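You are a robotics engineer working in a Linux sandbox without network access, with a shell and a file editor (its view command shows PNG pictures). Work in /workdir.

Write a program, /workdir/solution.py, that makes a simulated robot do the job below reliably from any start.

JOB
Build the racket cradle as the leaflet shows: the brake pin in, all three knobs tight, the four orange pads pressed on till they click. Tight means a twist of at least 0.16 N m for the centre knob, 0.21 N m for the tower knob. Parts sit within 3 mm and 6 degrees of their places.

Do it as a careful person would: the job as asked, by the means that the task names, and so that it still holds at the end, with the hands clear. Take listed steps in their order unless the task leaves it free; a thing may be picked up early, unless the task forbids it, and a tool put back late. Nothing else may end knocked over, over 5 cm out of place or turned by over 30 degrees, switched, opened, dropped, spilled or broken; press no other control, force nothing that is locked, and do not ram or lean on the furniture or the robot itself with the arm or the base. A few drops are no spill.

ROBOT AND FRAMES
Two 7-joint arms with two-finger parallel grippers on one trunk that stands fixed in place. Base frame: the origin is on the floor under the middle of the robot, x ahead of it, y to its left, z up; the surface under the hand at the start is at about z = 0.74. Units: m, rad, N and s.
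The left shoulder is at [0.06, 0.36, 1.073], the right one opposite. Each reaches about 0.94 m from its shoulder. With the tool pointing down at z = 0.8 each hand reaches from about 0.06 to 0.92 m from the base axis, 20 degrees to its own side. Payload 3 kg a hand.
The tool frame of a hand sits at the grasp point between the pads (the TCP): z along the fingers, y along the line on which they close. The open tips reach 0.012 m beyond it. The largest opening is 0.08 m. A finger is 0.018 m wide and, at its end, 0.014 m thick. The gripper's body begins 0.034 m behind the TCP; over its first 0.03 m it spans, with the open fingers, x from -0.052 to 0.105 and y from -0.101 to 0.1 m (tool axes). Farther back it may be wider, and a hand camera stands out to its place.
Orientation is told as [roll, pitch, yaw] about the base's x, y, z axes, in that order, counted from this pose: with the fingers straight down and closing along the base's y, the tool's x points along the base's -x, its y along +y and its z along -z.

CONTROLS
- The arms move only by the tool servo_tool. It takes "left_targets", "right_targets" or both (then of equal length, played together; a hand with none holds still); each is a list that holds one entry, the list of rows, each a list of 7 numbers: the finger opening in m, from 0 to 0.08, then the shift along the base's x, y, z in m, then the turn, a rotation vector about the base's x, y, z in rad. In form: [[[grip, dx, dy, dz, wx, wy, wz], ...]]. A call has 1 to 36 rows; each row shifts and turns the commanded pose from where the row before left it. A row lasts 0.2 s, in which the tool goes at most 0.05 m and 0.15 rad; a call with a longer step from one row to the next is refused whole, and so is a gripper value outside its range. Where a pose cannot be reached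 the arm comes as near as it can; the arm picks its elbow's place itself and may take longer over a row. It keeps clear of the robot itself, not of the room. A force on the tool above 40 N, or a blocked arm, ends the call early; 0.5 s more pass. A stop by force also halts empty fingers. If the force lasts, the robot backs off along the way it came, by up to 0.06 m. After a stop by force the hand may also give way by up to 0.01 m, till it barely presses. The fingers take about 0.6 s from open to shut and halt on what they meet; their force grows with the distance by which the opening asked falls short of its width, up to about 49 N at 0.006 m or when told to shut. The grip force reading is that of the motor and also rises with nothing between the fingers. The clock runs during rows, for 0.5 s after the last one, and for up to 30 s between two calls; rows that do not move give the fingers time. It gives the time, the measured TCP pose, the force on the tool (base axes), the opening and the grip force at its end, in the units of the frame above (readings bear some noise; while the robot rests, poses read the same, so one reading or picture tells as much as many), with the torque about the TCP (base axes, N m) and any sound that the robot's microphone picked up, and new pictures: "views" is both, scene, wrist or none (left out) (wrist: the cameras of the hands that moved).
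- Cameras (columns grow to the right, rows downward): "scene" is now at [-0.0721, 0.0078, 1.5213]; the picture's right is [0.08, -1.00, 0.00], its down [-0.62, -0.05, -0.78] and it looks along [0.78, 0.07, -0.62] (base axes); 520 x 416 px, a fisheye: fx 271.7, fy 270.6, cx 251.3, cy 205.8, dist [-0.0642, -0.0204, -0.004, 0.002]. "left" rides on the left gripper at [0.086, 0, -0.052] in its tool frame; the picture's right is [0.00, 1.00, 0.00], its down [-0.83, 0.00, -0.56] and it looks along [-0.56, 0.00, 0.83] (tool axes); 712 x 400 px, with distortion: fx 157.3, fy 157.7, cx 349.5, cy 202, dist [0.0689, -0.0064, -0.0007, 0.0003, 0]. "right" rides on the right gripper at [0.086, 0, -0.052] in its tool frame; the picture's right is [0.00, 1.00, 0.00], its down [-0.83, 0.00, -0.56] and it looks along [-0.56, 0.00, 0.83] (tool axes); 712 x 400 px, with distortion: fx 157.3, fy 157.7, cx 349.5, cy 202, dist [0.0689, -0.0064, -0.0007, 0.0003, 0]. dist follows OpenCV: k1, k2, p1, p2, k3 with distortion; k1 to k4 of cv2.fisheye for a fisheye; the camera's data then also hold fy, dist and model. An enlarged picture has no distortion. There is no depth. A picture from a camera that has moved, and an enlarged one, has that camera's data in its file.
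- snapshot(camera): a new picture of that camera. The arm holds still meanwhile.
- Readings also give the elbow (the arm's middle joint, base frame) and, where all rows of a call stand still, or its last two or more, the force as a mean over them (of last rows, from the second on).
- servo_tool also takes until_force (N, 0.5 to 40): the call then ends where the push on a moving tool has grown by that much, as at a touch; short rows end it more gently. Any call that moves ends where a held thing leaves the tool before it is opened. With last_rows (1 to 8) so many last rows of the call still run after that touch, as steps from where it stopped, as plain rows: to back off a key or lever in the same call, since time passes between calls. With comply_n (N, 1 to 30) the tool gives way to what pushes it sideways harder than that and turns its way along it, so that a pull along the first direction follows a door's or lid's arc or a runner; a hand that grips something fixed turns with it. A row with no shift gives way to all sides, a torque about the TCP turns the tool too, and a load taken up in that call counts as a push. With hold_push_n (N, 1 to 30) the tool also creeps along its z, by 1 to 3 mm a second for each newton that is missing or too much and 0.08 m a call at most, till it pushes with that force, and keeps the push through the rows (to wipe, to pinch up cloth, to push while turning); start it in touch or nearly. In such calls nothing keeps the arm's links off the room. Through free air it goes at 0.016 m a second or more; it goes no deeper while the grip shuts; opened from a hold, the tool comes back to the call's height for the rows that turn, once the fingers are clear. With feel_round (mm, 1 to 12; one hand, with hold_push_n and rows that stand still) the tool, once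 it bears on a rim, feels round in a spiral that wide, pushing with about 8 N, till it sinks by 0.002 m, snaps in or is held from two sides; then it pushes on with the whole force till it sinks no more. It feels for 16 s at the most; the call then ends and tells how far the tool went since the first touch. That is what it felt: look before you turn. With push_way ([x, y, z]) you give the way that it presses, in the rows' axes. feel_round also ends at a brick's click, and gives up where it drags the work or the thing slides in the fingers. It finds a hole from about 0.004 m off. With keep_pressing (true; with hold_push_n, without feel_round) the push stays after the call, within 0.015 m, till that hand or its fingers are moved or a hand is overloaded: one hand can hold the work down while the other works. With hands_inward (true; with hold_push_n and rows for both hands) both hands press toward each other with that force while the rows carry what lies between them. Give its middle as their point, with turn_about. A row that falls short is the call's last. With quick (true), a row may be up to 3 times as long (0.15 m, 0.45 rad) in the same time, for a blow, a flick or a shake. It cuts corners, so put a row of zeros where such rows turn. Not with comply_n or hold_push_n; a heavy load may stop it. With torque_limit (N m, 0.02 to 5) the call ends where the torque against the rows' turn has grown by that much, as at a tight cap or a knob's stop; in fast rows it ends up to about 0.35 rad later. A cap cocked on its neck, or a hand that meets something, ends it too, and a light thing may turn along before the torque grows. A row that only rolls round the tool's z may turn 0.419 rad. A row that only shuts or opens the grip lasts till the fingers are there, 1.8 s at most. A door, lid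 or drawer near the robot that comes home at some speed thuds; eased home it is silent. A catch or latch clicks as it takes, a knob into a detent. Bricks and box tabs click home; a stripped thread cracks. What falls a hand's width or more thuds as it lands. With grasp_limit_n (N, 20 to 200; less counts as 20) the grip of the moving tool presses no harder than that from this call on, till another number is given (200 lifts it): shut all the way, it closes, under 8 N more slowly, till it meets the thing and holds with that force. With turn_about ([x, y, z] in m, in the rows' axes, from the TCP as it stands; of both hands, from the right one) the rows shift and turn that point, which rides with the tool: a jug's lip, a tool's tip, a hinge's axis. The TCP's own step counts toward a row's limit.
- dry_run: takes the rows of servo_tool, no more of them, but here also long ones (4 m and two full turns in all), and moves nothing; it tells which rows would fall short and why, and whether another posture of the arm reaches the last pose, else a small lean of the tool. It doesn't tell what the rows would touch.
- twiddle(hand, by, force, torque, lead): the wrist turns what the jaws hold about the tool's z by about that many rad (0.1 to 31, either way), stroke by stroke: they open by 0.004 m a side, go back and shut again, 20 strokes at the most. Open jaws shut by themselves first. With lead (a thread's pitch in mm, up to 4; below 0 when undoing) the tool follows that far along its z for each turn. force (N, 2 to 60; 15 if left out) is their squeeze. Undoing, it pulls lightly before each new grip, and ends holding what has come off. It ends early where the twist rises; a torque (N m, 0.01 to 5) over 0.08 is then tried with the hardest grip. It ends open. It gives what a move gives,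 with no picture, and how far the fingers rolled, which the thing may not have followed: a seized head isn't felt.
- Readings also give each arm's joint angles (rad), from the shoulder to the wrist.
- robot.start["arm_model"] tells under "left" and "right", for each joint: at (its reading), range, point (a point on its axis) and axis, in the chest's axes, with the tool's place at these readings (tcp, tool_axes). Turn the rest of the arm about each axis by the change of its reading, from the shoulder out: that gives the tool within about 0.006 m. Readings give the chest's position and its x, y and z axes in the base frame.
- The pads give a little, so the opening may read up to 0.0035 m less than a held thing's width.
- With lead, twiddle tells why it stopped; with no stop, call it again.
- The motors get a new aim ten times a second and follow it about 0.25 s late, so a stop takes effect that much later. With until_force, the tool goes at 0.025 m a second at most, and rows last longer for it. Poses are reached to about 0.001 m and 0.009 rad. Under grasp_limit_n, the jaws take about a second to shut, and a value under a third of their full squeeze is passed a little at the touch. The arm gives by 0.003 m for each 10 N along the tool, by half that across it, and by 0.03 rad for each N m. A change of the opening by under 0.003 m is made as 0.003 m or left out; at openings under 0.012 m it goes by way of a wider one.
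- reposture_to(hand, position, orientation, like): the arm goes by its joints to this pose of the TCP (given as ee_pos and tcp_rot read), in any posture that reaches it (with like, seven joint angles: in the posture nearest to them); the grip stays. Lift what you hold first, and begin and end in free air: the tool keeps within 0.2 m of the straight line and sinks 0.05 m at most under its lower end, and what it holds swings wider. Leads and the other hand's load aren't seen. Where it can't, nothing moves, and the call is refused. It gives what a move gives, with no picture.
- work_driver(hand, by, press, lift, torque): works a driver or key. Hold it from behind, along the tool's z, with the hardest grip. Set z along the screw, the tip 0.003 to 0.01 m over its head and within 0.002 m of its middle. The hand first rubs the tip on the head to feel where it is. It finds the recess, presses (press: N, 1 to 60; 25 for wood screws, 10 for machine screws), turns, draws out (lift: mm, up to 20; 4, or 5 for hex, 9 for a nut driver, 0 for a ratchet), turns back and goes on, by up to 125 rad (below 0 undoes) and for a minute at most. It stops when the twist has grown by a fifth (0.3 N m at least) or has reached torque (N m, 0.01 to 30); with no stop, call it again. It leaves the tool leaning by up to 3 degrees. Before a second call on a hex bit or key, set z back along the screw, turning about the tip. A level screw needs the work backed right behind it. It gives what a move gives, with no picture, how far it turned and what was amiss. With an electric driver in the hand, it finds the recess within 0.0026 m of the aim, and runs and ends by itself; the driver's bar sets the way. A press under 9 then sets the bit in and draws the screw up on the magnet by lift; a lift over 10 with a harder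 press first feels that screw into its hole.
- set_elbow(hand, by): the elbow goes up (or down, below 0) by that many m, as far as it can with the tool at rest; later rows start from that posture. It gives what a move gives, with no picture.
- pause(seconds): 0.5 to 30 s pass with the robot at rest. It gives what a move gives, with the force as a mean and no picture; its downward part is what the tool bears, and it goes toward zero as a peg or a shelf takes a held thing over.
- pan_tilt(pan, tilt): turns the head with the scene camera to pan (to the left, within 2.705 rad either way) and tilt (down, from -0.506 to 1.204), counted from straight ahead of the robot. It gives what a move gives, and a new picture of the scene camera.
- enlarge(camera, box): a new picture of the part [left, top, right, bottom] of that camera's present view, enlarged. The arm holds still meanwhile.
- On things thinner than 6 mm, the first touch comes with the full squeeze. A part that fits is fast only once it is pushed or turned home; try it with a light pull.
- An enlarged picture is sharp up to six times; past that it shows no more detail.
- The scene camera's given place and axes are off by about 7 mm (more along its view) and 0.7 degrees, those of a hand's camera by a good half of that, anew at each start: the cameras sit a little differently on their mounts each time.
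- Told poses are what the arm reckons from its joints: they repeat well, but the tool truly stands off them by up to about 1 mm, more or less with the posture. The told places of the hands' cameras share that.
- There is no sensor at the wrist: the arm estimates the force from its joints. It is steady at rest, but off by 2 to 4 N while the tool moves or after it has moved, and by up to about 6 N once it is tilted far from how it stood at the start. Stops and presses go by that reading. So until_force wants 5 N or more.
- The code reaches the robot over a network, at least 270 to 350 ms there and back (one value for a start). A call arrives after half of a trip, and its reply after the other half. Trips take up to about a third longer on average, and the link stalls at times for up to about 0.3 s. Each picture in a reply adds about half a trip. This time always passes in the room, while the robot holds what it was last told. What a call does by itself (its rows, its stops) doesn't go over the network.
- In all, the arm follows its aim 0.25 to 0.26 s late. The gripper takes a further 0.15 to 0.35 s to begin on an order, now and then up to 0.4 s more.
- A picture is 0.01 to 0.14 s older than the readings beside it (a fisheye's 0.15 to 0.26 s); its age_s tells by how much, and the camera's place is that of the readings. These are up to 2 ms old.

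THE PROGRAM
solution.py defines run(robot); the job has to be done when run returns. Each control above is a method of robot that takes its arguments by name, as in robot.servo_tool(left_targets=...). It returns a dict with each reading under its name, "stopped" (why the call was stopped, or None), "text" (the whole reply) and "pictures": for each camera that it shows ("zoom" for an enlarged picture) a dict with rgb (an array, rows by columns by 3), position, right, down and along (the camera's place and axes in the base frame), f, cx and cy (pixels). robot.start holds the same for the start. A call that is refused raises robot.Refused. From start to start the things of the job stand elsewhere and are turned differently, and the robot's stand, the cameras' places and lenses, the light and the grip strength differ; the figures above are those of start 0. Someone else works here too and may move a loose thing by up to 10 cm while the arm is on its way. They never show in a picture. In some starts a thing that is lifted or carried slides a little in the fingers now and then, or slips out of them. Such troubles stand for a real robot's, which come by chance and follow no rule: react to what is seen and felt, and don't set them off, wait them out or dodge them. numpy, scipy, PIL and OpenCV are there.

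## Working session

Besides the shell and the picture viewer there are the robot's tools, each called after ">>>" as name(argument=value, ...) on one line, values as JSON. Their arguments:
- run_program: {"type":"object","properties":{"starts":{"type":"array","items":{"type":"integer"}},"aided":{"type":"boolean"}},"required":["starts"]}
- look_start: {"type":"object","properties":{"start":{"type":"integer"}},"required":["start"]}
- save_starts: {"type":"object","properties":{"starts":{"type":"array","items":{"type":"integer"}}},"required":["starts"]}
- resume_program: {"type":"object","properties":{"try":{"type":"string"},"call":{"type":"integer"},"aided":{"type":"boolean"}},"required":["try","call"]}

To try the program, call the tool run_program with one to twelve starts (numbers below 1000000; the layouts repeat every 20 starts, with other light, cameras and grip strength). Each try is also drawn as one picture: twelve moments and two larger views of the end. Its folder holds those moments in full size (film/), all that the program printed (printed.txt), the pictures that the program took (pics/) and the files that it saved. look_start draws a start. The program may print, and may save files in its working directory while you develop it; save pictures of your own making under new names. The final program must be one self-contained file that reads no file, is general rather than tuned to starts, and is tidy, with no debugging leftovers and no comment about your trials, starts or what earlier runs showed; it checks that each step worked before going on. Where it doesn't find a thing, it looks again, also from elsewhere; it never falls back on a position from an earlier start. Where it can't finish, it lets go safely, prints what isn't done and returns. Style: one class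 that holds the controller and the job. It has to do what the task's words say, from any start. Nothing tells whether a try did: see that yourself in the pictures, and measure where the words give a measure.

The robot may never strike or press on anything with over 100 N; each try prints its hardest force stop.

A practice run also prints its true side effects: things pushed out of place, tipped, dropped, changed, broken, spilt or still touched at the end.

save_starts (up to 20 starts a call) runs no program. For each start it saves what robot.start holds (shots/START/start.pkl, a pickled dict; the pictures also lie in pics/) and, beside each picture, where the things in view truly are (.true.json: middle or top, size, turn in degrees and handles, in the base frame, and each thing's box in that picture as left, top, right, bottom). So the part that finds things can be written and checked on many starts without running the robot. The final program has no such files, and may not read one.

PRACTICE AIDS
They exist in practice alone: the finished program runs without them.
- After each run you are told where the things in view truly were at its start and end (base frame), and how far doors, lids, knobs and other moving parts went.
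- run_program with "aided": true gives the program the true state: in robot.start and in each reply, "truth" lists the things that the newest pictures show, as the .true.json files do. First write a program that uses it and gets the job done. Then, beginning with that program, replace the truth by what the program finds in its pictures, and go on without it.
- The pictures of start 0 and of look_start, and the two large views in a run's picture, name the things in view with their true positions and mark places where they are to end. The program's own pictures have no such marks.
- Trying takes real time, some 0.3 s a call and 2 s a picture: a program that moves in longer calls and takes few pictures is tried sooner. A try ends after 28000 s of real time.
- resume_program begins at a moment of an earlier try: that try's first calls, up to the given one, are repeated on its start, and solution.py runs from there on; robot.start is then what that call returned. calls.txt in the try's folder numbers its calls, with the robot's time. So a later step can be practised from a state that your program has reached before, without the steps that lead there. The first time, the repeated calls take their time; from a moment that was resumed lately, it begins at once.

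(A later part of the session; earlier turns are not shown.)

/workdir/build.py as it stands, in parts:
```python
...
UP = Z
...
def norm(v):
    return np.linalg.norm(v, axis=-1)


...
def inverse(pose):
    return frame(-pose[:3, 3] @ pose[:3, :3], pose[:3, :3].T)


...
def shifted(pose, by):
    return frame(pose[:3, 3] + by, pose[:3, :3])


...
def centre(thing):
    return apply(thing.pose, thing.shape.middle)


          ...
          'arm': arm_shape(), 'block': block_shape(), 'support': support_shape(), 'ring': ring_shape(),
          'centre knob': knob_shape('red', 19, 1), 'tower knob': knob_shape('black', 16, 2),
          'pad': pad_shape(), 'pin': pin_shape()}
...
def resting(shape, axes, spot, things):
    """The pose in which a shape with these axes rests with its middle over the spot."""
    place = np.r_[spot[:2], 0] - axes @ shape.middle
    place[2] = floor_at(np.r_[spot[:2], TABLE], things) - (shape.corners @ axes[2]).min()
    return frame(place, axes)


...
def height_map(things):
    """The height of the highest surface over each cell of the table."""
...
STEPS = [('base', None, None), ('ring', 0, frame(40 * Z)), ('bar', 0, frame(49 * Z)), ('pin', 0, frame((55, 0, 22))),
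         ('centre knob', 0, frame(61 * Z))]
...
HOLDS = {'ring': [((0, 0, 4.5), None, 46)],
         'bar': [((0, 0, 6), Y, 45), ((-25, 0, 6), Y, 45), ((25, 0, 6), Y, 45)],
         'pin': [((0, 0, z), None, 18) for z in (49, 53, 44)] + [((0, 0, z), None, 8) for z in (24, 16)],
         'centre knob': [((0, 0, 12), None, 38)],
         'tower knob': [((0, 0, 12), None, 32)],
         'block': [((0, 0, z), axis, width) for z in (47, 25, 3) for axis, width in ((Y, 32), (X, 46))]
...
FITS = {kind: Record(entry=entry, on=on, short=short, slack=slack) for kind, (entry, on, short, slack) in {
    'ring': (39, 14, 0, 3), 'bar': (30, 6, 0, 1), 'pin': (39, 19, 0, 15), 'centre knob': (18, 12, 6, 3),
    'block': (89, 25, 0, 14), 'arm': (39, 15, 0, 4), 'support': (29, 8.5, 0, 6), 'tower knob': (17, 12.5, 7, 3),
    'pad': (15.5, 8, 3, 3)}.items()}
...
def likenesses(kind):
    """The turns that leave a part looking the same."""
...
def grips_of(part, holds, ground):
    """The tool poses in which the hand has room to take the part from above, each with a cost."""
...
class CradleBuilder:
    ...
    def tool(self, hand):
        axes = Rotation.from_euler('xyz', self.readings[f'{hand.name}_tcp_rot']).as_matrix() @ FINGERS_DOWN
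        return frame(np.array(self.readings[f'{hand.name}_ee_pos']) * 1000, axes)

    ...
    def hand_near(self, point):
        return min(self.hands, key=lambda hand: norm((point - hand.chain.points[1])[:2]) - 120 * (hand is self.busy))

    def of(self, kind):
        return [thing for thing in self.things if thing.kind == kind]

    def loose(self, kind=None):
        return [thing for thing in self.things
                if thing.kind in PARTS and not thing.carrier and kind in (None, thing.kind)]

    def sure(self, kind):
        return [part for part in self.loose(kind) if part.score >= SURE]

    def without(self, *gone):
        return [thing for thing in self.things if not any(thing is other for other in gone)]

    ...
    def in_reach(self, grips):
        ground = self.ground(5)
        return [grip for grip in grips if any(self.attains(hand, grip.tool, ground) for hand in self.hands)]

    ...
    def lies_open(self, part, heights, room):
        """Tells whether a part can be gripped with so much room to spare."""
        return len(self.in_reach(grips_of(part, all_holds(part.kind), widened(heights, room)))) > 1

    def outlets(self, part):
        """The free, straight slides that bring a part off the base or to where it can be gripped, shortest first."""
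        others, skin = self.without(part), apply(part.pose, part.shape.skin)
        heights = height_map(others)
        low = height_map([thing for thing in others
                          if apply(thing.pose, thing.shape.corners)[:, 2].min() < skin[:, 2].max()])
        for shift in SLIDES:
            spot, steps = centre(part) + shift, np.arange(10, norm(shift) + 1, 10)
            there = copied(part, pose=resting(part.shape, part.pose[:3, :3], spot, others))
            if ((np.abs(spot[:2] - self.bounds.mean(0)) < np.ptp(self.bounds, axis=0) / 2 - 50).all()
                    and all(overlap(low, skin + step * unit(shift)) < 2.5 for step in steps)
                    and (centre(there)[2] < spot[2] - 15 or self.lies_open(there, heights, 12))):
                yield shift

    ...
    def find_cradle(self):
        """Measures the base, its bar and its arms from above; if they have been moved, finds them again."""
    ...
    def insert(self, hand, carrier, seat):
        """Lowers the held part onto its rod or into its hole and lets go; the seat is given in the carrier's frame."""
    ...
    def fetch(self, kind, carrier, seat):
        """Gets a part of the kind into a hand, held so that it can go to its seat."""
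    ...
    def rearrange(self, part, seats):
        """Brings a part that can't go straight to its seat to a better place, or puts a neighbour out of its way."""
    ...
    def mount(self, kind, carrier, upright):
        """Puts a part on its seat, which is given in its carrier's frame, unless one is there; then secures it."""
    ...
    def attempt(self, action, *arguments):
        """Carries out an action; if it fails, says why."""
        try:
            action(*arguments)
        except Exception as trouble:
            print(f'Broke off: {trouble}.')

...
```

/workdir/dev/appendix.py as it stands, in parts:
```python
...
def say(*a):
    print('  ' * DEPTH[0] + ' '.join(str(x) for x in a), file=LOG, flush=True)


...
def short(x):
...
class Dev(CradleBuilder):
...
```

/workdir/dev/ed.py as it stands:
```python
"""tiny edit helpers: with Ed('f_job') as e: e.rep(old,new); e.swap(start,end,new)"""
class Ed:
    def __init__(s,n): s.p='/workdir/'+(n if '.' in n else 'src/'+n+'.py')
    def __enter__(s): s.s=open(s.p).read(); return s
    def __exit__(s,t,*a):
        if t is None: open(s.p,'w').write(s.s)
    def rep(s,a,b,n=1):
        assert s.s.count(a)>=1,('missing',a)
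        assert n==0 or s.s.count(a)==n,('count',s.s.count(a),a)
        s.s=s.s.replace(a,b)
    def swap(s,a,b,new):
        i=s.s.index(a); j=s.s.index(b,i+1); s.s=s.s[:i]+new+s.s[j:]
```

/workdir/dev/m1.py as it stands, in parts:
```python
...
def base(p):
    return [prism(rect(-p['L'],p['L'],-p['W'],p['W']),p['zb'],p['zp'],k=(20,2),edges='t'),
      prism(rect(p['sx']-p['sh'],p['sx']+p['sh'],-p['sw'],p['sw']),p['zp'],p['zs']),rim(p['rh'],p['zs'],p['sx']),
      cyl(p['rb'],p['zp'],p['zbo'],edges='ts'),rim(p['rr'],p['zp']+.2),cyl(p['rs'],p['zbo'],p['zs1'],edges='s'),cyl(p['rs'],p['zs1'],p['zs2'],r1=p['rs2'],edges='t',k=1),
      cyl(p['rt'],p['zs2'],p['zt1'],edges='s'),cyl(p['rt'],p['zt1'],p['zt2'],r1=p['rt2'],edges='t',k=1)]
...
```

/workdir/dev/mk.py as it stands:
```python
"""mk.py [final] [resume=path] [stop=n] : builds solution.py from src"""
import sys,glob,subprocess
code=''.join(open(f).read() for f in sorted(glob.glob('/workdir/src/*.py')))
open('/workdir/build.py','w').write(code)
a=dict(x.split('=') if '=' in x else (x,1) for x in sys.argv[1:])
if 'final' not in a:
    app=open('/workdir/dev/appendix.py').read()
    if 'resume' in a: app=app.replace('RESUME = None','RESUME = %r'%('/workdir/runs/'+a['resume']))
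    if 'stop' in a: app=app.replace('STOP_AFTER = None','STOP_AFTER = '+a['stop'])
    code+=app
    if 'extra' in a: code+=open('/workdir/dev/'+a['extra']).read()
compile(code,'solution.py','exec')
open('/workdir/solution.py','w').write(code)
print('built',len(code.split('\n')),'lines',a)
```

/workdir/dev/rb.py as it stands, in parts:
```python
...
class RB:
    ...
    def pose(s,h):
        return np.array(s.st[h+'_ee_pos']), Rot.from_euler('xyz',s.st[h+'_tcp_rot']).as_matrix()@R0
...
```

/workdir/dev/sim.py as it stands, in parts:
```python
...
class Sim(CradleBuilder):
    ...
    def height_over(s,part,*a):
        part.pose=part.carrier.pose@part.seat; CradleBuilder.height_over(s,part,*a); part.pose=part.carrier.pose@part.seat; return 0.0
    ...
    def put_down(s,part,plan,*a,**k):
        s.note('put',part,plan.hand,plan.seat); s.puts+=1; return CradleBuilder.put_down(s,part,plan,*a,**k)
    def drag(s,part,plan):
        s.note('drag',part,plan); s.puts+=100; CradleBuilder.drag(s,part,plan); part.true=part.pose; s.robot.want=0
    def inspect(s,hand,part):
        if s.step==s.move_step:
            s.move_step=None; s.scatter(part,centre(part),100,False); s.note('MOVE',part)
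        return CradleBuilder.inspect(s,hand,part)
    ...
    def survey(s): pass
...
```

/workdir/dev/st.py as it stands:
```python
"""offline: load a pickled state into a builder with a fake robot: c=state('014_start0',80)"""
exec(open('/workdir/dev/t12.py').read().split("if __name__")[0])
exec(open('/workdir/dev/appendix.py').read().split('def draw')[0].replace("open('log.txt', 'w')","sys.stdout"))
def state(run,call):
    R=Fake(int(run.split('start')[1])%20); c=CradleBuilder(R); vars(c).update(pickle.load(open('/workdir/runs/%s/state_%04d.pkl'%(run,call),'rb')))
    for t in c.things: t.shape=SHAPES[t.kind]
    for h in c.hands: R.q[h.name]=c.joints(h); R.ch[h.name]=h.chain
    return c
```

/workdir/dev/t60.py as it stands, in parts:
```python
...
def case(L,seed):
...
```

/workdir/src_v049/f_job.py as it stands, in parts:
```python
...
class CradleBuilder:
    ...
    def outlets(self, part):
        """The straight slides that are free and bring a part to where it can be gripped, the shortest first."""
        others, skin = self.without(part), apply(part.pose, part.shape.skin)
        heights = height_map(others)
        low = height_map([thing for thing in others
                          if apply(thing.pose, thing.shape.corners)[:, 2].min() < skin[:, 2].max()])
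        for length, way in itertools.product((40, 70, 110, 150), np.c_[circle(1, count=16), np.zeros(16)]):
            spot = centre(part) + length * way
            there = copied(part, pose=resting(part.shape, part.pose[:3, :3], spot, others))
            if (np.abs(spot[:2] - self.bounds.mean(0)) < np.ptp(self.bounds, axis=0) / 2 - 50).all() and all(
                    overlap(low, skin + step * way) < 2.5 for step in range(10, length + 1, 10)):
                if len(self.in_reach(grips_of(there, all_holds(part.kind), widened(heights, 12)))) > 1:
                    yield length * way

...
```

```bash
cd /workdir; export OMP_NUM_THREADS=1 OPENBLAS_NUM_THREADS=1; cat > /tmp/t67.py <<'E'
import sys; sys.argv=['x']
exec(open('/workdir/dev/t60.py').read())
Sim.verbose=True
c,p=case(12,2); kind,car,seat=STEPS[16]
old=Sim.travel
def tr(s,h,g):
    print('travel',h.name,ts(s.tool(h)),'->',ts(g)); old(s,h,g)
Sim.travel=tr
try: c.mount(kind,c.cradle[car],seat)
except Exception: print(traceback.format_exc()[-900:])
print([short(t) for t in c.things if t.kind in('base','bar')])
E
python /tmp/t67.py
```

```text
step 15 pad
travel right (659.6 65.5 988.5 | yaw -0.3 slant 0.1) -> (668.5 70.2 988.4 | yaw -0.3 slant 0.0)
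travel right (668.1 69.9 988.3 | yaw -0.3 slant 0.0) -> (587.9 106.7 885.9 | yaw -0.3 slant 0.0)
travel right (587.9 106.7 885.9 | yaw -0.3 slant 0.0) -> (578.6 146.6 872.8 | yaw 150.0 slant 0.0)
travel left (329.8 445.4 1119.7 | yaw -89.8 slant 0.3) -> (576.0 105.0 817.5 | yaw 180.0 slant 0.0)
travel right (578.4 146.4 872.8 | yaw 150.0 slant 0.0) -> (300.0 -580.0 1120.0 | yaw -0.0 slant 0.0)
travel left (575.9 145.5 820.4 | yaw 180.0 slant 0.0) -> (552.7 69.5 1088.5 | yaw -60.0 slant 0.0)
    coax True pad(592.4 145.0 752.0 | yaw -91.0 lean 89.8) s0.80
coax1
travel left (552.5 69.6 1088.5 | yaw -60.0 slant 0.0) -> (547.7 70.8 890.9 | yaw -60.0 slant 0.0)
travel left (547.7 70.8 890.9 | yaw -60.0 slant 0.0) -> (578.1 100.1 850.6 | yaw -150.0 slant 0.0)
travel left (577.7 100.3 850.6 | yaw -150.0 slant 0.0) -> (573.0 144.0 796.0 | yaw -15.0 slant 0.0)
4, in mount
  File "/workdir/build.py", line 2315, in mount
    plan, self.clicks = self.fetch(kind, carrier, upright), 0
                        ~~~~~~~~~~^^^^^^^^^^^^^^^^^^^^^^^^
  File "/workdir/build.py", line 2242, in fetch
    self.rearrange(part, seats)
    ~~~~~~~~~~~~~~^^^^^^^^^^^^^
  File "/workdir/build.py", line 2258, in rearrange
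    or self.coax(part) or self.uncover(part)):
       ~~~~~~~~~^^^^^^
  File "<string>", line 40, in f
  File "/workdir/build.py", line 1934, in coax
    self.travel(hand, shifted(tool, 20 * UP))
    ~~~~~~~~~~~^^^^^^^^^^^^^^^^^^^^^^^^^^^^^^
  File "/tmp/t67.py", line 7, in tr
    print('travel',h.name,ts(s.tool(h)),'->',ts(g)); old(s,h,g)
                                                     ~~~^^^^^^^
  File "/workdir/build.py", line 1347, in travel
    raise RuntimeError(f'the {hand.name} arm finds no way')
RuntimeError: the left arm finds no way

['base(623.2 70.4 739.9 | yaw 26.5 lean 0.0) s0.58', 'bar(623.4 70.9 788.9 | yaw -155.7 lean 0.3) s0.76']
```

```bash
cd /workdir; export OMP_NUM_THREADS=1 OPENBLAS_NUM_THREADS=1; python - <<'E'
exec(open('/workdir/dev/ed.py').read())
with Ed('f_job') as e:
    e.rep('''"""The free, straight slides that bring a part off the base or to where it can be gripped, shortest first."""''','''"""The straight slides that are free and bring a part to where it can be gripped, the shortest first."""''')
    e.rep('''and (centre(there)[2] < spot[2] - 15 or self.lies_open(there, heights, 12))):''','''and self.lies_open(there, heights, 12)):''')
E
grep "=== STEP" runs/047_start155/log.txt | cut -c1-70 | tr '\n' ';'; cat dev/x_arm.py | head -20
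cat > dev/x_unc.py <<'E'


def exp_a(self):
    self.find_cradle()
    knob, = self.of('centre knob')
    pad = min(self.sure('pad'), key=lambda p: norm(centre(p) - centre(self.base)))
    pad = self.inspect(self.hand_near(centre(pad)), pad)
    side = self.base.pose[:3, 1] * np.sign(self.base.pose[0, 1])
    place = resting(pad.shape, np.eye(3), centre(self.base) + 170 * side, self.without(pad))
    self.put_down(pad, self.plan(pad, place @ likenesses('pad'), 3))
    self.find_cradle()
    grips = self.in_reach(grips_of(knob, HOLDS[knob.kind], height_map(self.without(knob))))
    say('EXP slide onto pad')
    self.drag(knob, self.plan(knob, shifted(knob.pose, 80 * side)[None], 1, self.without(*self.cradle), grips))
    self.find_cradle()
    say('EXP fetch pad', short(pad))
    others = [p for p in self.loose('pad') if p is not pad]
    for _ in range(4):
        pad = self.inspect(self.hand_near(centre(pad)), pad)
        kind, carrier, seat = STEPS[13]
        seats = shifted(self.cradle[carrier].pose @ seat, 3 * UP) @ likenesses(kind)
        if plan := self.plan(pad, seats, 3):
            say('EXP pad can be taken', short(plan))
            return
        self.rearrange(pad, seats)


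def exp_b(self, offset):
    kind, carrier, seat = STEPS[12]
    carrier = self.cradle[carrier]
    self.find_cradle()
    plan = self.fetch(kind, carrier, seat)
    true = inverse(carrier.pose) @ shifted(plan.seat, -FITS[kind].short * UP)
    say('EXP knob offset', offset)
    part = self.insert(plan.hand, carrier, shifted(true, (*offset, 0)))
    part.seat = true
    say('EXP height', self.height_over(part))
    part.carrier, part.score = None, 1.0


def assemble(self):
    self.survey()
    self.attempt(exp_a, self)
    for offset in ((0, 0), (0, 3), (3, 0), (0, -3), (-3, 0), (0, -4.5), (4, 2)):
        self.attempt(self.recover)
        self.attempt(exp_b, self, offset)


Dev.assemble = assemble
E
python dev/mk.py extra=x_unc.py; (python dev/sim.py 0-19 0 q > /tmp/sim0.txt 2>&1; python dev/sim.py 0-19 2 q > /tmp/sim2.txt 2>&1) > /dev/null 2>&1 &
```

```text
  === STEP 0 ring resume at call 51 cpu 18;  === STEP 1 bar resume at call 87 cpu 21;  === STEP 2 pin resume at call 121 cpu 25;  === STEP 3 centre knob resume at call 158 cpu 28;  === STEP 4 block resume at call 249 cpu 33;  === STEP 5 block resume at call 287 cpu 37;  === STEP 6 arm resume at call 324 cpu 40;  === STEP 7 arm resume at call 360 cpu 47;  === STEP 8 support resume at call 396 cpu 53;  === STEP 9 support resume at call 430 cpu 58;  === STEP 10 tower knob resume at call 464 cpu 63;  === STEP 11 tower knob resume at call 586 cpu 72;  === STEP 12 pad resume at call 711 cpu 81;  === STEP 13 pad resume at call 755 cpu 86;  === STEP 14 pad resume at call 798 cpu 92;  === STEP 15 pad resume at call 841 cpu 97;

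def report(self, tag):
    self.find_cradle()
    bar, = self.of('bar')
    arms = self.cradle[7:9]
    T = self.last_truth or []
    tr = ' '.join('%s:%d' % (t['name'].split()[-1], t['yaw']) for t in T if t['name'].split()[-1] in ('base', 'bar', 'arm', 'support'))
    line = '%s | base %.1f %.1f %.2f bar %.2f arms-bar %s | %s' % (tag, *self.base.pose[:2, 3], np.degrees(heading(self.base.pose)), np.degrees(self.askew(bar)),
           ['%.2f' % np.degrees(self.askew(a) - self.askew(bar)) for a in arms], tr)
    say('REPORT', line); print(line)


_pic = Dev.picture
def picture(self, *a, **k):
    v = _pic(self, *a, **k)
    self.last_truth = v.truth
    return v
Dev.picture = picture

built 2684 lines {'extra': 'x_unc.py'}
```

```bash
cd /workdir; ls; cat /tmp/sim0.txt | tail -8; cat /tmp/sim2.txt | tail -8; ls runs | tail -5; cat dev/x_unc.py
```

```text
build.py
dev
pics
runs
shots
solution.py
src
src_v023
src_v025
src_v027
src_v029
src_v033
src_v034
src_v035
src_v036
src_v038
src_v041
src_v042
src_v046
src_v049
start0
049_start186
049_start187
049_start190
049_start191
049_start193


def exp_a(self):
    self.find_cradle()
    knob, = self.of('centre knob')
    pad = min(self.sure('pad'), key=lambda p: norm(centre(p) - centre(self.base)))
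    pad = self.inspect(self.hand_near(centre(pad)), pad)
    side = self.base.pose[:3, 1] * np.sign(self.base.pose[0, 1])
    place = resting(pad.shape, np.eye(3), centre(self.base) + 170 * side, self.without(pad))
    self.put_down(pad, self.plan(pad, place @ likenesses('pad'), 3))
    self.find_cradle()
    grips = self.in_reach(grips_of(knob, HOLDS[knob.kind], height_map(self.without(knob))))
    say('EXP slide onto pad')
    self.drag(knob, self.plan(knob, shifted(knob.pose, 80 * side)[None], 1, self.without(*self.cradle), grips))
    self.find_cradle()
    say('EXP fetch pad', short(pad))
    others = [p for p in self.loose('pad') if p is not pad]
    for _ in range(4):
        pad = self.inspect(self.hand_near(centre(pad)), pad)
        kind, carrier, seat = STEPS[13]
        seats = shifted(self.cradle[carrier].pose @ seat, 3 * UP) @ likenesses(kind)
        if plan := self.plan(pad, seats, 3):
            say('EXP pad can be taken', short(plan))
            return
        self.rearrange(pad, seats)


def exp_b(self, offset):
    kind, carrier, seat = STEPS[12]
    carrier = self.cradle[carrier]
    self.find_cradle()
    plan = self.fetch(kind, carrier, seat)
    true = inverse(carrier.pose) @ shifted(plan.seat, -FITS[kind].short * UP)
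    say('EXP knob offset', offset)
    part = self.insert(plan.hand, carrier, shifted(true, (*offset, 0)))
    part.seat = true
    say('EXP height', self.height_over(part))
    part.carrier, part.score = None, 1.0


def assemble(self):
    self.survey()
    self.attempt(exp_a, self)
    for offset in ((0, 0), (0, 3), (3, 0), (0, -3), (-3, 0), (0, -4.5), (4, 2)):
        self.attempt(self.recover)
        self.attempt(exp_b, self, offset)


Dev.assemble = assemblecat: /tmp/sim2.txt: No such file or directory
```

>>> resume_program(try="047_start155", call=464, aided=true)

```text
start 155: the program ran to its end; ended at 1423 s after 246 calls; force stops 0; side effects: none; picture: runs/050_start155/film.png
truly, at the start (base frame, m): cradle base middle [0.525, 0.22, 0.78], turned -98.0 degrees; thrust ring middle [0.702, -0.155, 0.752], turned 90.0 degrees; turntable bar middle [0.722, 0.175, 0.79], turned -108.0 degrees; brake pin middle [0.498, -0.189, 0.757], turned -50.0 degrees; tower block middle [0.63, -0.099, 0.773], turned -90.0 degrees; shoulder arm middle [0.686, 0.545, 0.776], turned 0.0 degrees; head support middle [0.457, 0.573, 0.775], turned 98.0 degrees; tower block middle [0.613, -0.166, 0.773], turned -77.0 degrees; shoulder arm middle [0.571, 0.545, 0.776], turned 0.0 degrees; head support middle [0.462, 0.485, 0.775], turned -87.0 degrees; centre knob middle [0.702, -0.09, 0.757], turned 90.0 degrees; tower knob middle [0.464, -0.136, 0.757], turned -59.0 degrees; shoulder pad middle [0.555, -0.051, 0.761], turned 143.0 degrees; shoulder pad middle [0.643, -0.258, 0.761], turned 37.0 degrees; tower knob middle [0.543, -0.194, 0.757], turned -95.0 degrees; shoulder pad middle [0.594, -0.282, 0.752], turned 177.0 degrees
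truly, at the end (base frame, m): cradle base middle [0.525, 0.22, 0.78], turned -98.0 degrees; thrust ring middle [0.525, 0.22, 0.784], turned 170.0 degrees; turntable bar middle [0.525, 0.219, 0.839], turned -98.0 degrees; brake pin middle [0.518, 0.166, 0.792], turned 96.0 degrees; tower block middle [0.544, 0.367, 0.826], turned -98.0 degrees; shoulder arm middle [0.508, 0.094, 0.879], turned -97.0 degrees; head support middle [0.542, 0.355, 0.889], turned 79.0 degrees; tower block middle [0.506, 0.072, 0.826], turned -98.0 degrees; shoulder arm middle [0.541, 0.345, 0.879], turned 83.0 degrees; head support middle [0.507, 0.084, 0.889], turned -99.0 degrees; centre knob middle [0.525, 0.22, 0.81], turned 115.0 degrees; tower knob middle [0.464, -0.136, 0.757], turned -59.0 degrees; shoulder pad middle [0.693, 0.195, 0.753], turned 171.0 degrees; shoulder pad middle [0.643, -0.258, 0.761], turned 37.0 degrees; tower knob middle [0.503, 0.061, 0.889], turned -73.0 degrees; shoulder pad middle [0.594, -0.282, 0.752], turned 177.0 degrees
Broke off: the tower knob is caught.
Broke off: the tower knob is caught.
Broke off: the tower knob is caught.
Broke off: the tower knob is caught.
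Not done: tower knob, tower knob, pad, pad, pad, pad.
calls 710 clock 1423 cpu 30 MB 141
```

```bash
cd /workdir; cat /tmp/sim0.txt | tail -4; cat /tmp/sim2.txt | tail -4; ls runs/050_start155; grep -n -E "EXP|feel_round|!|until_force': 34" runs/050_start155/log.txt | cut -c1-330 | head -80
```

```text
20 of 20
16/2 ok cpu57 calls[439, 47] puts201  {'Setback: no way is found to take the bar.': 1} 
20 of 20
calls.txt
film
film.png
log.txt
pics
printed.txt
shots.pkl
solution.py
153:EXP slide onto pad
162:  #504 t1086 servo_t l 21 {'until_force': 34} (528.0 217.3 814.2 | yaw -47.6 slant 0.5) w34.5 F[-4, 2, 2] Tz-0.05 q3 -0.09 ey297 stopped in row 5 (left hand): TOUCH 
179:EXP fetch pad pad(693.2 194.9 740.4 | yaw 29.8 lean 0.1) s0.80
188:EXP pad can be taken plan[left c0.05 take(692.4 195.1 756.0 | yaw -19.2 slant 0.1) w24 o38 early0.0 seat(625.1 298.4 890.7 | yaw 37.2 lean 6.8)]
228:EXP knob offset (0, 0)
258:EXP height 7.2120944455066365
295:EXP knob offset (0, 3)
312:  #584 t1219 servo_t l 2 {'hold_push_n': 8, 'feel_round': 4, 'push_way': [0, 0, -1]} (501.7 60.5 892.5 | yaw -37.7 slant 0.9) w30.0 F[-1, 1, 2] Tz-0.07 q3 -0.02 ey272 stopped in row 2 (left hand): it sank and bears again, or is held from two sides the left tool went since the first touch: [0.0028, -0.0021, -0.0087]
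331:EXP height 7.115610712639864
367:EXP knob offset (3, 0)
384:  #621 t1279 servo_t l 2 {'hold_push_n': 8, 'feel_round': 4, 'push_way': [0, 0, -1]} (502.9 59.2 891.9 | yaw -52.8 slant 0.7) w29.0 F[2, 3, 4] Tz0.11 q3 0.03 ey274 stopped in row 2 (left hand): it sank and bears again, or is held from two sides the left tool went since the first touch: [0.0, -0.0046, -0.0089]
403:EXP height 7.152775734617535
440:    ! RuntimeError the tower knob is caught
441:  ! RuntimeError the tower knob is caught
481:    ! RuntimeError the tower knob is caught
482:  ! RuntimeError the tower knob is caught
522:    ! RuntimeError the tower knob is caught
523:  ! RuntimeError the tower knob is caught
561:    ! RuntimeError the tower knob is caught
562:  ! RuntimeError the tower knob is caught
```

View /workdir/runs/050_start155/film.png

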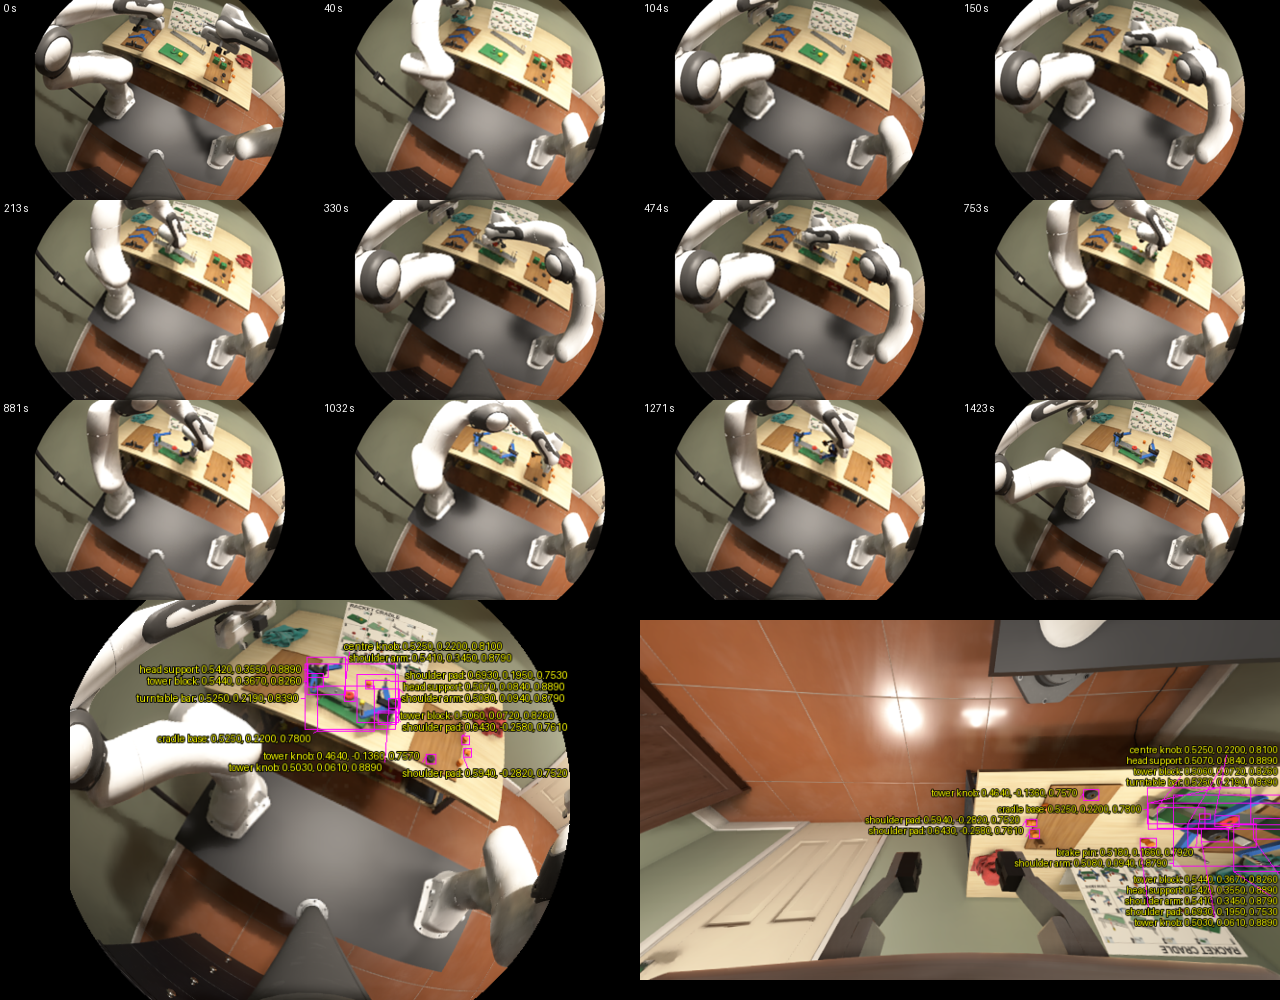

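```bash
cd /workdir; sed -n '153,170p;310,332p;404,442p' runs/050_start155/log.txt | cut -c1-250; diff <(cat src_v049/*.py) <(cat src/*.py)
```

```text
EXP slide onto pad
> drag centre knob(525.2 219.6 800.9 | yaw 12.7 lean 0.2) s0.84 plan[left c0.22 take(525.2 219.6 814.2 | yaw -47.3 slant 0.2) w38 o52 early0.0 seat(604.4 208.0 800.9 | yaw 12.7 lean 0.2)]
  > grip centre knob(525.2 219.6 800.9 | yaw 12.7 lean 0.2) s0.84 plan[left c0.22 take(525.2 219.6 814.2 | yaw -47.3 slant 0.2) w38 o52 early0.0 seat(604.4 208.0 800.9 | yaw 12.7 lean 0.2)]
    #497 t1074 servo_t l 4  (524.7 220.2 886.7 | yaw -47.1 slant 0.0) w52.0 F[0, 0, 2] Tz-0.01 q3 -0.07 ey321  
    #498 t1076 servo_t l 1  (524.8 219.2 869.2 | yaw -47.1 slant 0.7) w52.0 F[2, 0, 2] Tz0.11 q3 -0.06 ey317  
    #500 picture 7 exp_a/drag/grip
    #501 t1080 servo_t l 9 {'until_force': 7.0} (526.2 219.7 824.0 | yaw -47.4 slant 0.3) w52.0 F[0, 0, 1] Tz0.19 q3 -0.06 ey305  
    #502 t1082 servo_t l 4 {'until_force': 7.0} (525.2 218.9 814.7 | yaw -47.4 slant 0.3) w52.0 F[0, 1, 1] Tz0.00 q3 -0.09 ey299  
    #503 t1084 servo_t l 1 {'grasp_limit_n': 200} (525.7 219.3 814.4 | yaw -47.4 slant 0.3) w36.0 F[3, 2, 1] Tz0.00 q3 -0.09 ey298  
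  #504 t1086 servo_t l 21 {'until_force': 34} (528.0 217.3 814.2 | yaw -47.6 slant 0.5) w34.5 F[-4, 2, 2] Tz-0.05 q3 -0.09 ey297 stopped in row 5 (left hand): TOUCH 
  > ease left
  #505 t1088 servo_t l 1  (528.0 217.2 814.2 | yaw -47.6 slant 0.5) w51.5 F[0, 1, 1] Tz-0.07 q3 -0.09 ey298  
  #506 t1089 servo_t l 4  (528.9 217.0 858.9 | yaw -47.6 slant 0.5) w51.5 F[-1, 1, 2] Tz-0.21 q3 -0.10 ey310  
> find_cradle
  #507 t1090 servo_t l 1  (528.6 217.3 902.3 | yaw -47.5 slant 0.8) w51.5 F[0, 1, 2] Tz-0.05 q3 -0.10 ey322  
  #508 t1092 servo_t l 3  (534.4 171.5 964.3 | yaw -45.2 slant 17.3) w51.5 F[-1, 2, 3] Tz-0.05 q3 -0.07 ey302  
  #510 picture 8 exp_a/find_cradle
  TRUE support (545, 356, 889) y82 t7; knob (525, 220, 810) y110 t0; bar (525, 221, 839) y-98 t0; block (505, 73, 826) y-98 t0
  #582 t1212 servo_t l 6 {'until_force': 7.0} (499.2 62.4 901.9 | yaw -37.8 slant 0.6) w30.0 F[0, 1, 3] Tz0.15 q3 -0.03 ey276 stopped in row 6 (left hand): TOUCH 
  #583 t1213 servo_t l 3 {'until_force': 12} (498.8 62.5 901.2 | yaw -37.8 slant 0.5) w30.0 F[0, 1, 12] Tz-0.01 q3 -0.03 ey277  
  #584 t1219 servo_t l 2 {'hold_push_n': 8, 'feel_round': 4, 'push_way': [0, 0, -1]} (501.7 60.5 892.5 | yaw -37.7 slant 0.9) w30.0 F[-1, 1, 2] Tz-0.07 q3 -0.02 ey272 stopped in row 2 (left hand): it sank and bears again, or is held from two sides th
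  > ease left
  > measure_grasp left
    #586 picture 26 exp_b/insert/measure_grasp
    TRUE bar (525, 219, 839) y-98 t1; pin (518, 166, 793) y97 t0; knob (502, 60, 888) y-67 t1; block (505, 72, 824) y-98 t1; support (506, 83, 888) y-99 t6; block (545, 366, 828) y-98 t1; support (544, 354, 891) y82 t7; knob (525, 220, 810) y113 t0; 
  < measure_grasp  (502.2 60.5 879.7 | yaw 22.1 lean 0.6) in tool [-0.61  0.06 12.9 ] [  0.3  -0.2 -59.8] bias [-0.4  0.   0.2] 
  > let_go left 20
    #587 t1222 servo_t l 1  (501.7 60.5 892.6 | yaw -37.7 slant 0.9) w46.0 F[0, 0, 2] Tz-0.06 q3 -0.02 ey272  
    #588 t1224 servo_t l 2  (501.7 60.8 912.1 | yaw -37.7 slant 0.9) w46.0 F[0, 2, 2] Tz-0.10 q3 -0.02 ey279  
  < let_go tower knob(502.2 60.5 879.7 | yaw 22.1 lean 0.6) s0.83 
< insert tower knob(502.2 60.5 879.7 | yaw 22.1 lean 0.6) s0.83 
> height_over tower knob(502.2 60.5 879.7 | yaw 22.1 lean 0.6) s0.83
  #589 t1225 servo_t l 1  (501.6 60.0 931.2 | yaw -37.7 slant 0.9) w46.0 F[0, 1, 2] Tz0.02 q3 -0.02 ey285  
  #590 t1228 servo_t l 9  (563.6 -32.6 960.0 | yaw -105.1 slant 0.4) w46.0 F[0, -1, 0] Tz-0.05 q3 0.15 ey251  
  #592 picture 27 exp_b/height_over
  TRUE arm (507, 94, 879) y-98 t6; arm (542, 345, 879) y82 t7; block (545, 367, 826) y-98 t0; support (506, 84, 889) y-99 t6; knob (502, 61, 889) y-67 t0; support (544, 355, 889) y81 t7
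  > track rec bar(524.3 221.4 788.9 | yaw 82.0 lean 0.3) s0.78
  < track True bar(526.6 220.2 788.9 | yaw 80.7 lean 0.3) s0.78 
< height_over 7.12 tower knob(500.6 62.2 879.1 | yaw 23.1 lean 0.9) s0.83 
EXP height 7.115610712639864
> recover
> recover
> find_cradle
  #630 t1293 servo_t l 5  (485.7 153.4 964.3 | yaw -90.2 slant 17.0) w46.0 F[-1, -1, 2] Tz-0.04 q3 0.07 ey317  
  #632 picture 37 exp_b/find_cradle
  > track rec base(525.0 220.1 739.9 | yaw -98.4 lean 0.0) s0.67
  < track True base(524.9 220.2 739.9 | yaw -98.4 lean 0.0) s0.67 
  > track rec bar(524.9 220.0 788.9 | yaw 81.3 lean 0.4) s0.78
  < track True bar(524.1 220.0 788.9 | yaw 82.0 lean 0.1) s0.78 
  > track rec arm(546.0 379.8 854.7 | yaw 82.5 lean 6.6) s0.77
  < track True arm(546.0 379.7 854.6 | yaw 82.5 lean 6.6) s0.77 
  > track rec arm(503.2 60.7 850.7 | yaw -97.1 lean 1.5) s0.81
  < track True arm(503.6 60.6 850.7 | yaw -97.0 lean 1.6) s0.81 
> fetch tower knob bar(524.1 220.0 788.9 | yaw 82.0 lean 0.1) s0.78 (-160.0 0.0 84.0 | yaw 180.0 lean 0.0)
  > search tower knob
  > inspect left tower knob(500.6 61.8 879.0 | yaw 17.0 lean 0.9) s1.00
    #633 t1298 servo_t l 4  (524.5 -20.8 986.7 | yaw -104.9 slant 0.0) w46.0 F[0, 1, 2] Tz0.03 q3 0.19 ey270  
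    #635 picture 38 exp_b/fetch/inspect
    > notice rec [tower knob]
    #636 t1303 servo_t l 4  (477.0 -21.7 986.7 | yaw -75.0 slant 0.4) w46.0 F[-1, 0, 1] Tz-0.11 q3 0.17 ey279  
    #638 picture 39 exp_b/fetch/inspect
  < inspect tower knob(502.3 61.5 880.7 | yaw 16.1 lean 0.9) s0.83 tower knob(502.3 61.5 880.7 | yaw 16.1 lean 0.9) s0.83 
  > take tower knob(502.3 61.5 880.7 | yaw 16.1 lean 0.9) s0.83 plan[left c0.11 take(502.5 61.5 892.7 | yaw -43.9 slant 0.9) w32 o46 early0.0 seat(502.0 61.4 879.7 | yaw 7.0 lean 0.1)]
    > grip tower knob(502.3 61.5 880.7 | yaw 16.1 lean 0.9) s0.83 plan[left c0.11 take(502.5 61.5 892.7 | yaw -43.9 slant 0.9) w32 o46 early0.0 seat(502.0 61.4 879.7 | yaw 7.0 lean 0.1)]
      #639 t1307 servo_t l 4  (502.7 62.4 946.5 | yaw -43.4 slant 0.8) w46.0 F[-2, 1, 2] Tz0.03 q3 0.08 ey294  
      #641 picture 40 exp_b/fetch/take/grip
      #642 t1312 servo_t l 9 {'until_force': 7.0} (503.1 61.1 903.3 | yaw -44.1 slant 0.9) w46.0 F[1, 2, 2] Tz0.12 q3 0.08 ey282  
      #643 t1313 servo_t l 5 {'until_force': 7.0} (502.8 60.7 892.6 | yaw -43.6 slant 1.3) w46.0 F[0, 2, 2] Tz0.03 q3 0.08 ey279  
      #644 t1315 servo_t l 1 {'grasp_limit_n': 200} (502.9 60.8 892.7 | yaw -43.7 slant 1.3) w31.0 F[0, 2, 2] Tz0.02 q3 0.08 ey279  
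    > measure_grasp left [0.70, 0.70, 0.35]
      #646 picture 41 exp_b/fetch/take/measure_grasp
    < measure_grasp  (502.6 60.9 880.9 | yaw 16.3 lean 1.1) in tool [ 0.17  0.09 11.83] [  0.2  -0.3 -60. ] bias [ 0.5 -0.  -0.3] 
    #647 t1319 servo_t l 5 {'until_force': 14} (502.6 61.9 894.6 | yaw -43.6 slant 1.4) w31.0 F[0, 2, -1] Tz0.05 q3 0.08 ey280 stopped in row 4 (left hand): TOUCH 
    > let_go left
      #648 t1321 servo_t l 1  (503.0 61.0 895.8 | yaw -43.6 slant 0.9) w46.0 F[0, 1, 1] Tz-0.01 q3 0.08 ey280  
      #649 t1322 servo_t l 4  (502.3 61.2 940.5 | yaw -43.6 slant 0.9) w46.0 F[0, 1, 1] Tz0.04 q3 0.09 ey292  
    < let_go tower knob(502.3 61.9 882.8 | yaw 16.4 lean 1.3) s0.83 
    ! RuntimeError the tower knob is caught
  ! RuntimeError the tower knob is caught
> recover
855c855,856
<     edge = cv2.morphologyEx((drop[row] > 0.3 * strength[row]).astype(np.uint8), cv2.MORPH_CLOSE, np.ones((25, 1)))
---
>     edge = drop[max(0, row - 3):row + 4].max(0) > 0.3 * strength[row]
>     edge = cv2.morphologyEx(edge.astype(np.uint8), cv2.MORPH_CLOSE, np.ones((25, 1)))
866a868
> SLIDES = [length * way for length in (40, 70, 110, 150) for way in np.c_[circle(1, count=16), np.zeros(16)]]
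1244a1247,1253
>     def ease(self, hand):
>         """Gives way to a sideways load, so that the hand doesn't spring aside when it lets go."""
>         for _ in range(4):
>             load = np.array(self.readings[f'{hand.name}_force']) * (1, 1, 0)
>             if norm(load) > 7:
>                 self.play(hand, [shifted(self.tool(hand), 0.25 * load)])
> 
1781,1785c1790,1793
<     def base_shift(self):
<         """A plan for the least slide of the base that brings knobs and pads within reach; None if they will be."""
<         base, heights = self.base, height_map(self.without(self.base))
<         late = [thing for thing in self.foreseen(len(STEPS)) if thing.kind in REACH]
<         seats = apply(inverse(base.pose), np.array([thing.pose[:3, 3] for thing in late]))
---
>     def excess(self, place):
>         """How far the knobs and pads still to come would be out of reach, with the base at a place on the table."""
>         late = [thing for thing in self.foreseen(len(STEPS))[len(self.cradle):] if thing.kind in REACH]
>         seats = apply(place @ inverse(self.base.pose), np.array([thing.pose[:3, 3] for thing in late]))
1786a1795,1797
>         spans = np.array([norm((seats - hand.chain.points[1])[:, :2]) for hand in self.hands])
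>         overhang = place[0, 3] < self.bounds[0, 0] + 90
>         return max(BLOCKED * overhang, np.maximum(nearest - spans, spans - farthest).min(0).max())
1788,1792c1799,1802
<         def excess(pose):
<             spans = np.array([norm((apply(pose, seats) - hand.chain.points[1])[:, :2]) for hand in self.hands])
<             return max(0, np.maximum(nearest - spans, spans - farthest).min(0).max())
< 
<         if excess(base.pose) < 12:
---
>     def base_shift(self):
>         """A plan for the least slide of the base that brings knobs and pads within reach; None if they will be."""
>         base, heights, now = self.base, height_map(self.without(self.base)), self.excess(self.base.pose)
>         if now < 12:
1797,1798c1807,1808
<             if place[0, 3] > self.bounds[0, 0] + 90 and excess(place) < excess(base.pose) - 8:
<                 options.append((excess(place) / 8 + (np.hypot(x, y) / 45) ** 2 + (turn / 0.45) ** 2, place))
---
>             if (excess := self.excess(place)) < now - 8:
>                 options.append((excess / 8 + (np.hypot(x, y) / 45) ** 2 + (turn / 0.45) ** 2, place))
1814a1825,1828
>     def lies_open(self, part, heights, room):
>         """Tells whether a part can be gripped with so much room to spare."""
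>         return len(self.in_reach(grips_of(part, all_holds(part.kind), widened(heights, room)))) > 1
> 
1821,1822c1835,1836
<         for length, way in itertools.product((40, 70, 110, 150), np.c_[circle(1, count=16), np.zeros(16)]):
<             spot = centre(part) + length * way
---
>         for shift in SLIDES:
>             spot, steps = centre(part) + shift, np.arange(10, norm(shift) + 1, 10)
1824,1827c1838,1868
<             if (np.abs(spot[:2] - self.bounds.mean(0)) < np.ptp(self.bounds, axis=0) / 2 - 50).all() and all(
<                     overlap(low, skin + step * way) < 2.5 for step in range(10, length + 1, 10)):
<                 if len(self.in_reach(grips_of(there, all_holds(part.kind), widened(heights, 12)))) > 1:
<                     yield length * way
---
>             if ((np.abs(spot[:2] - self.bounds.mean(0)) < np.ptp(self.bounds, axis=0) / 2 - 50).all()
>                     and all(overlap(low, skin + step * unit(shift)) < 2.5 for step in steps)
>                     and self.lies_open(there, heights, 12)):
>                 yield shift
> 
>     def fingertip_slide(self, part):
>         """A hand, its pose on top of a part, and the shift by which it can slide that to an outlet; or None."""
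>         ground, points = self.ground(3, height_map(self.without(part))), hand_points(0)
>         touches = self.touches(part, ground)
>         for shift, (hand, tool) in itertools.product(self.outlets(part) if touches else [], touches):
>             poses = poses_between(tool, shifted(tool, shift), 5)
>             clear = all(overlap(ground, apply(pose, points)) < -3 for pose in poses)
>             if clear and self.reaches(hand, poses[-1], ground):
>                 return hand, tool, shift
>         return None
> 
>     def cradle_shift(self, part, knob):
>         """A plan for the least slide of the cradle, held by a knob, that lets a hand get at a part; or None."""
>         rest, start, limit = self.without(*self.cradle), self.base.pose, max(12, self.excess(self.base.pose))
>         ground = self.ground(4, height_map(rest))
>         grips = self.in_reach(grips_of(knob, HOLDS[knob.kind], height_map(self.without(knob))))
>         for shift in SLIDES:
>             if (self.excess(shifted(start, shift)) <= limit
>                     and all(slides_freely(thing, shifted(thing.pose, shift), ground, 1) for thing in self.cradle)
>                     and (plan := self.plan(knob, shifted(knob.pose, shift)[None], 1, rest, grips))):
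>                 self.carry_along(self.base, shifted(start, shift))
>                 helps = self.lies_open(part, height_map(self.without(part)), 6) or self.fingertip_slide(part)
>                 self.carry_along(self.base, start)
>                 if helps:
>                     return plan
>         return None
1872c1913
<         """Slides an upright thing to its planned place, without lifting it."""
---
>         """Slides an upright thing to its planned place, without lifting it; a knob takes the whole cradle along."""
1876,1878d1916
<         self.play(hand, [shifted(pose, UP) for pose in poses], until_force=30)
<         pose = self.tool(hand) @ hand.grasp
<         part.pose = frame(np.r_[pose[:2, 3], plan.seat[2, 3]], rot(0, 0, heading(pose)))
1879a1918,1924
>         self.play(hand, [shifted(pose, UP) for pose in poses], until_force=34)
>         self.ease(hand)
>         pose = self.tool(hand) @ hand.grasp
>         if part.kind in KNOBS:
>             self.carry_along(self.base, shifted(self.base.pose, (pose - part.pose)[:3, 3] * (1, 1, 0)))
>         else:
>             part.pose = frame(np.r_[pose[:2, 3], plan.seat[2, 3]], rot(0, 0, heading(pose)))
1885,1900c1930,1950
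<         ground, points = self.ground(3, height_map(self.without(part))), hand_points(0)
<         touches = self.touches(part, ground)
<         for shift, (hand, tool) in itertools.product(self.outlets(part) if touches else [], touches):
<             poses = poses_between(tool, shifted(tool, shift), 5)
<             clear = all(overlap(ground, apply(pose, points)) < -3 for pose in poses)
<             if clear and self.reaches(hand, poses[-1], ground):
<                 hand.opening = 0
<                 self.travel(hand, shifted(tool, 20 * UP))
<                 self.feel_down(hand, shifted(tool, -4 * UP), force=6, step=1.5)
<                 start = shifted(self.tool(hand), -3 * UP)
<                 self.play(hand, [start, *poses_between(start, shifted(start, shift), 5)], until_force=25)
<                 self.lift(hand, 30)
<                 part.pose = resting(part.shape, part.pose[:3, :3], centre(part) + shift, self.without(part))
<                 self.overlook(centre(part), wanted=[part.kind])
<                 return True
<         return False
---
>         if not (way := self.fingertip_slide(part)):
>             return False
>         hand, tool, shift = way
>         hand.opening = 0
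>         self.travel(hand, shifted(tool, 20 * UP))
>         self.feel_down(hand, shifted(tool, -4 * UP), force=6, step=1.5)
>         start = shifted(self.tool(hand), -3 * UP)
>         self.play(hand, [start, *poses_between(start, shifted(start, shift), 5)], until_force=25)
>         self.lift(hand, 30)
>         part.pose = resting(part.shape, part.pose[:3, :3], centre(part) + shift, self.without(part))
>         self.overlook(centre(part), wanted=[part.kind])
>         return True
> 
>     def uncover(self, part):
>         """Slides the cradle by its centre knob away from a part that it shuts in; tells whether it could."""
>         knob = next((thing for thing in self.cradle if thing.kind == 'centre knob'), None)
>         plan = knob and self.cradle_shift(part, knob)
>         if plan:
>             self.drag(knob, plan)
>             self.find_cradle()
>         return bool(plan)
2016a2067,2069
>                 self.ease(hand)
>                 if hand.held.kind in KNOBS:
>                     self.measure_grasp(hand)
2205c2258
<                   or self.coax(part)):
---
>                   or self.coax(part) or self.uncover(part)):
```

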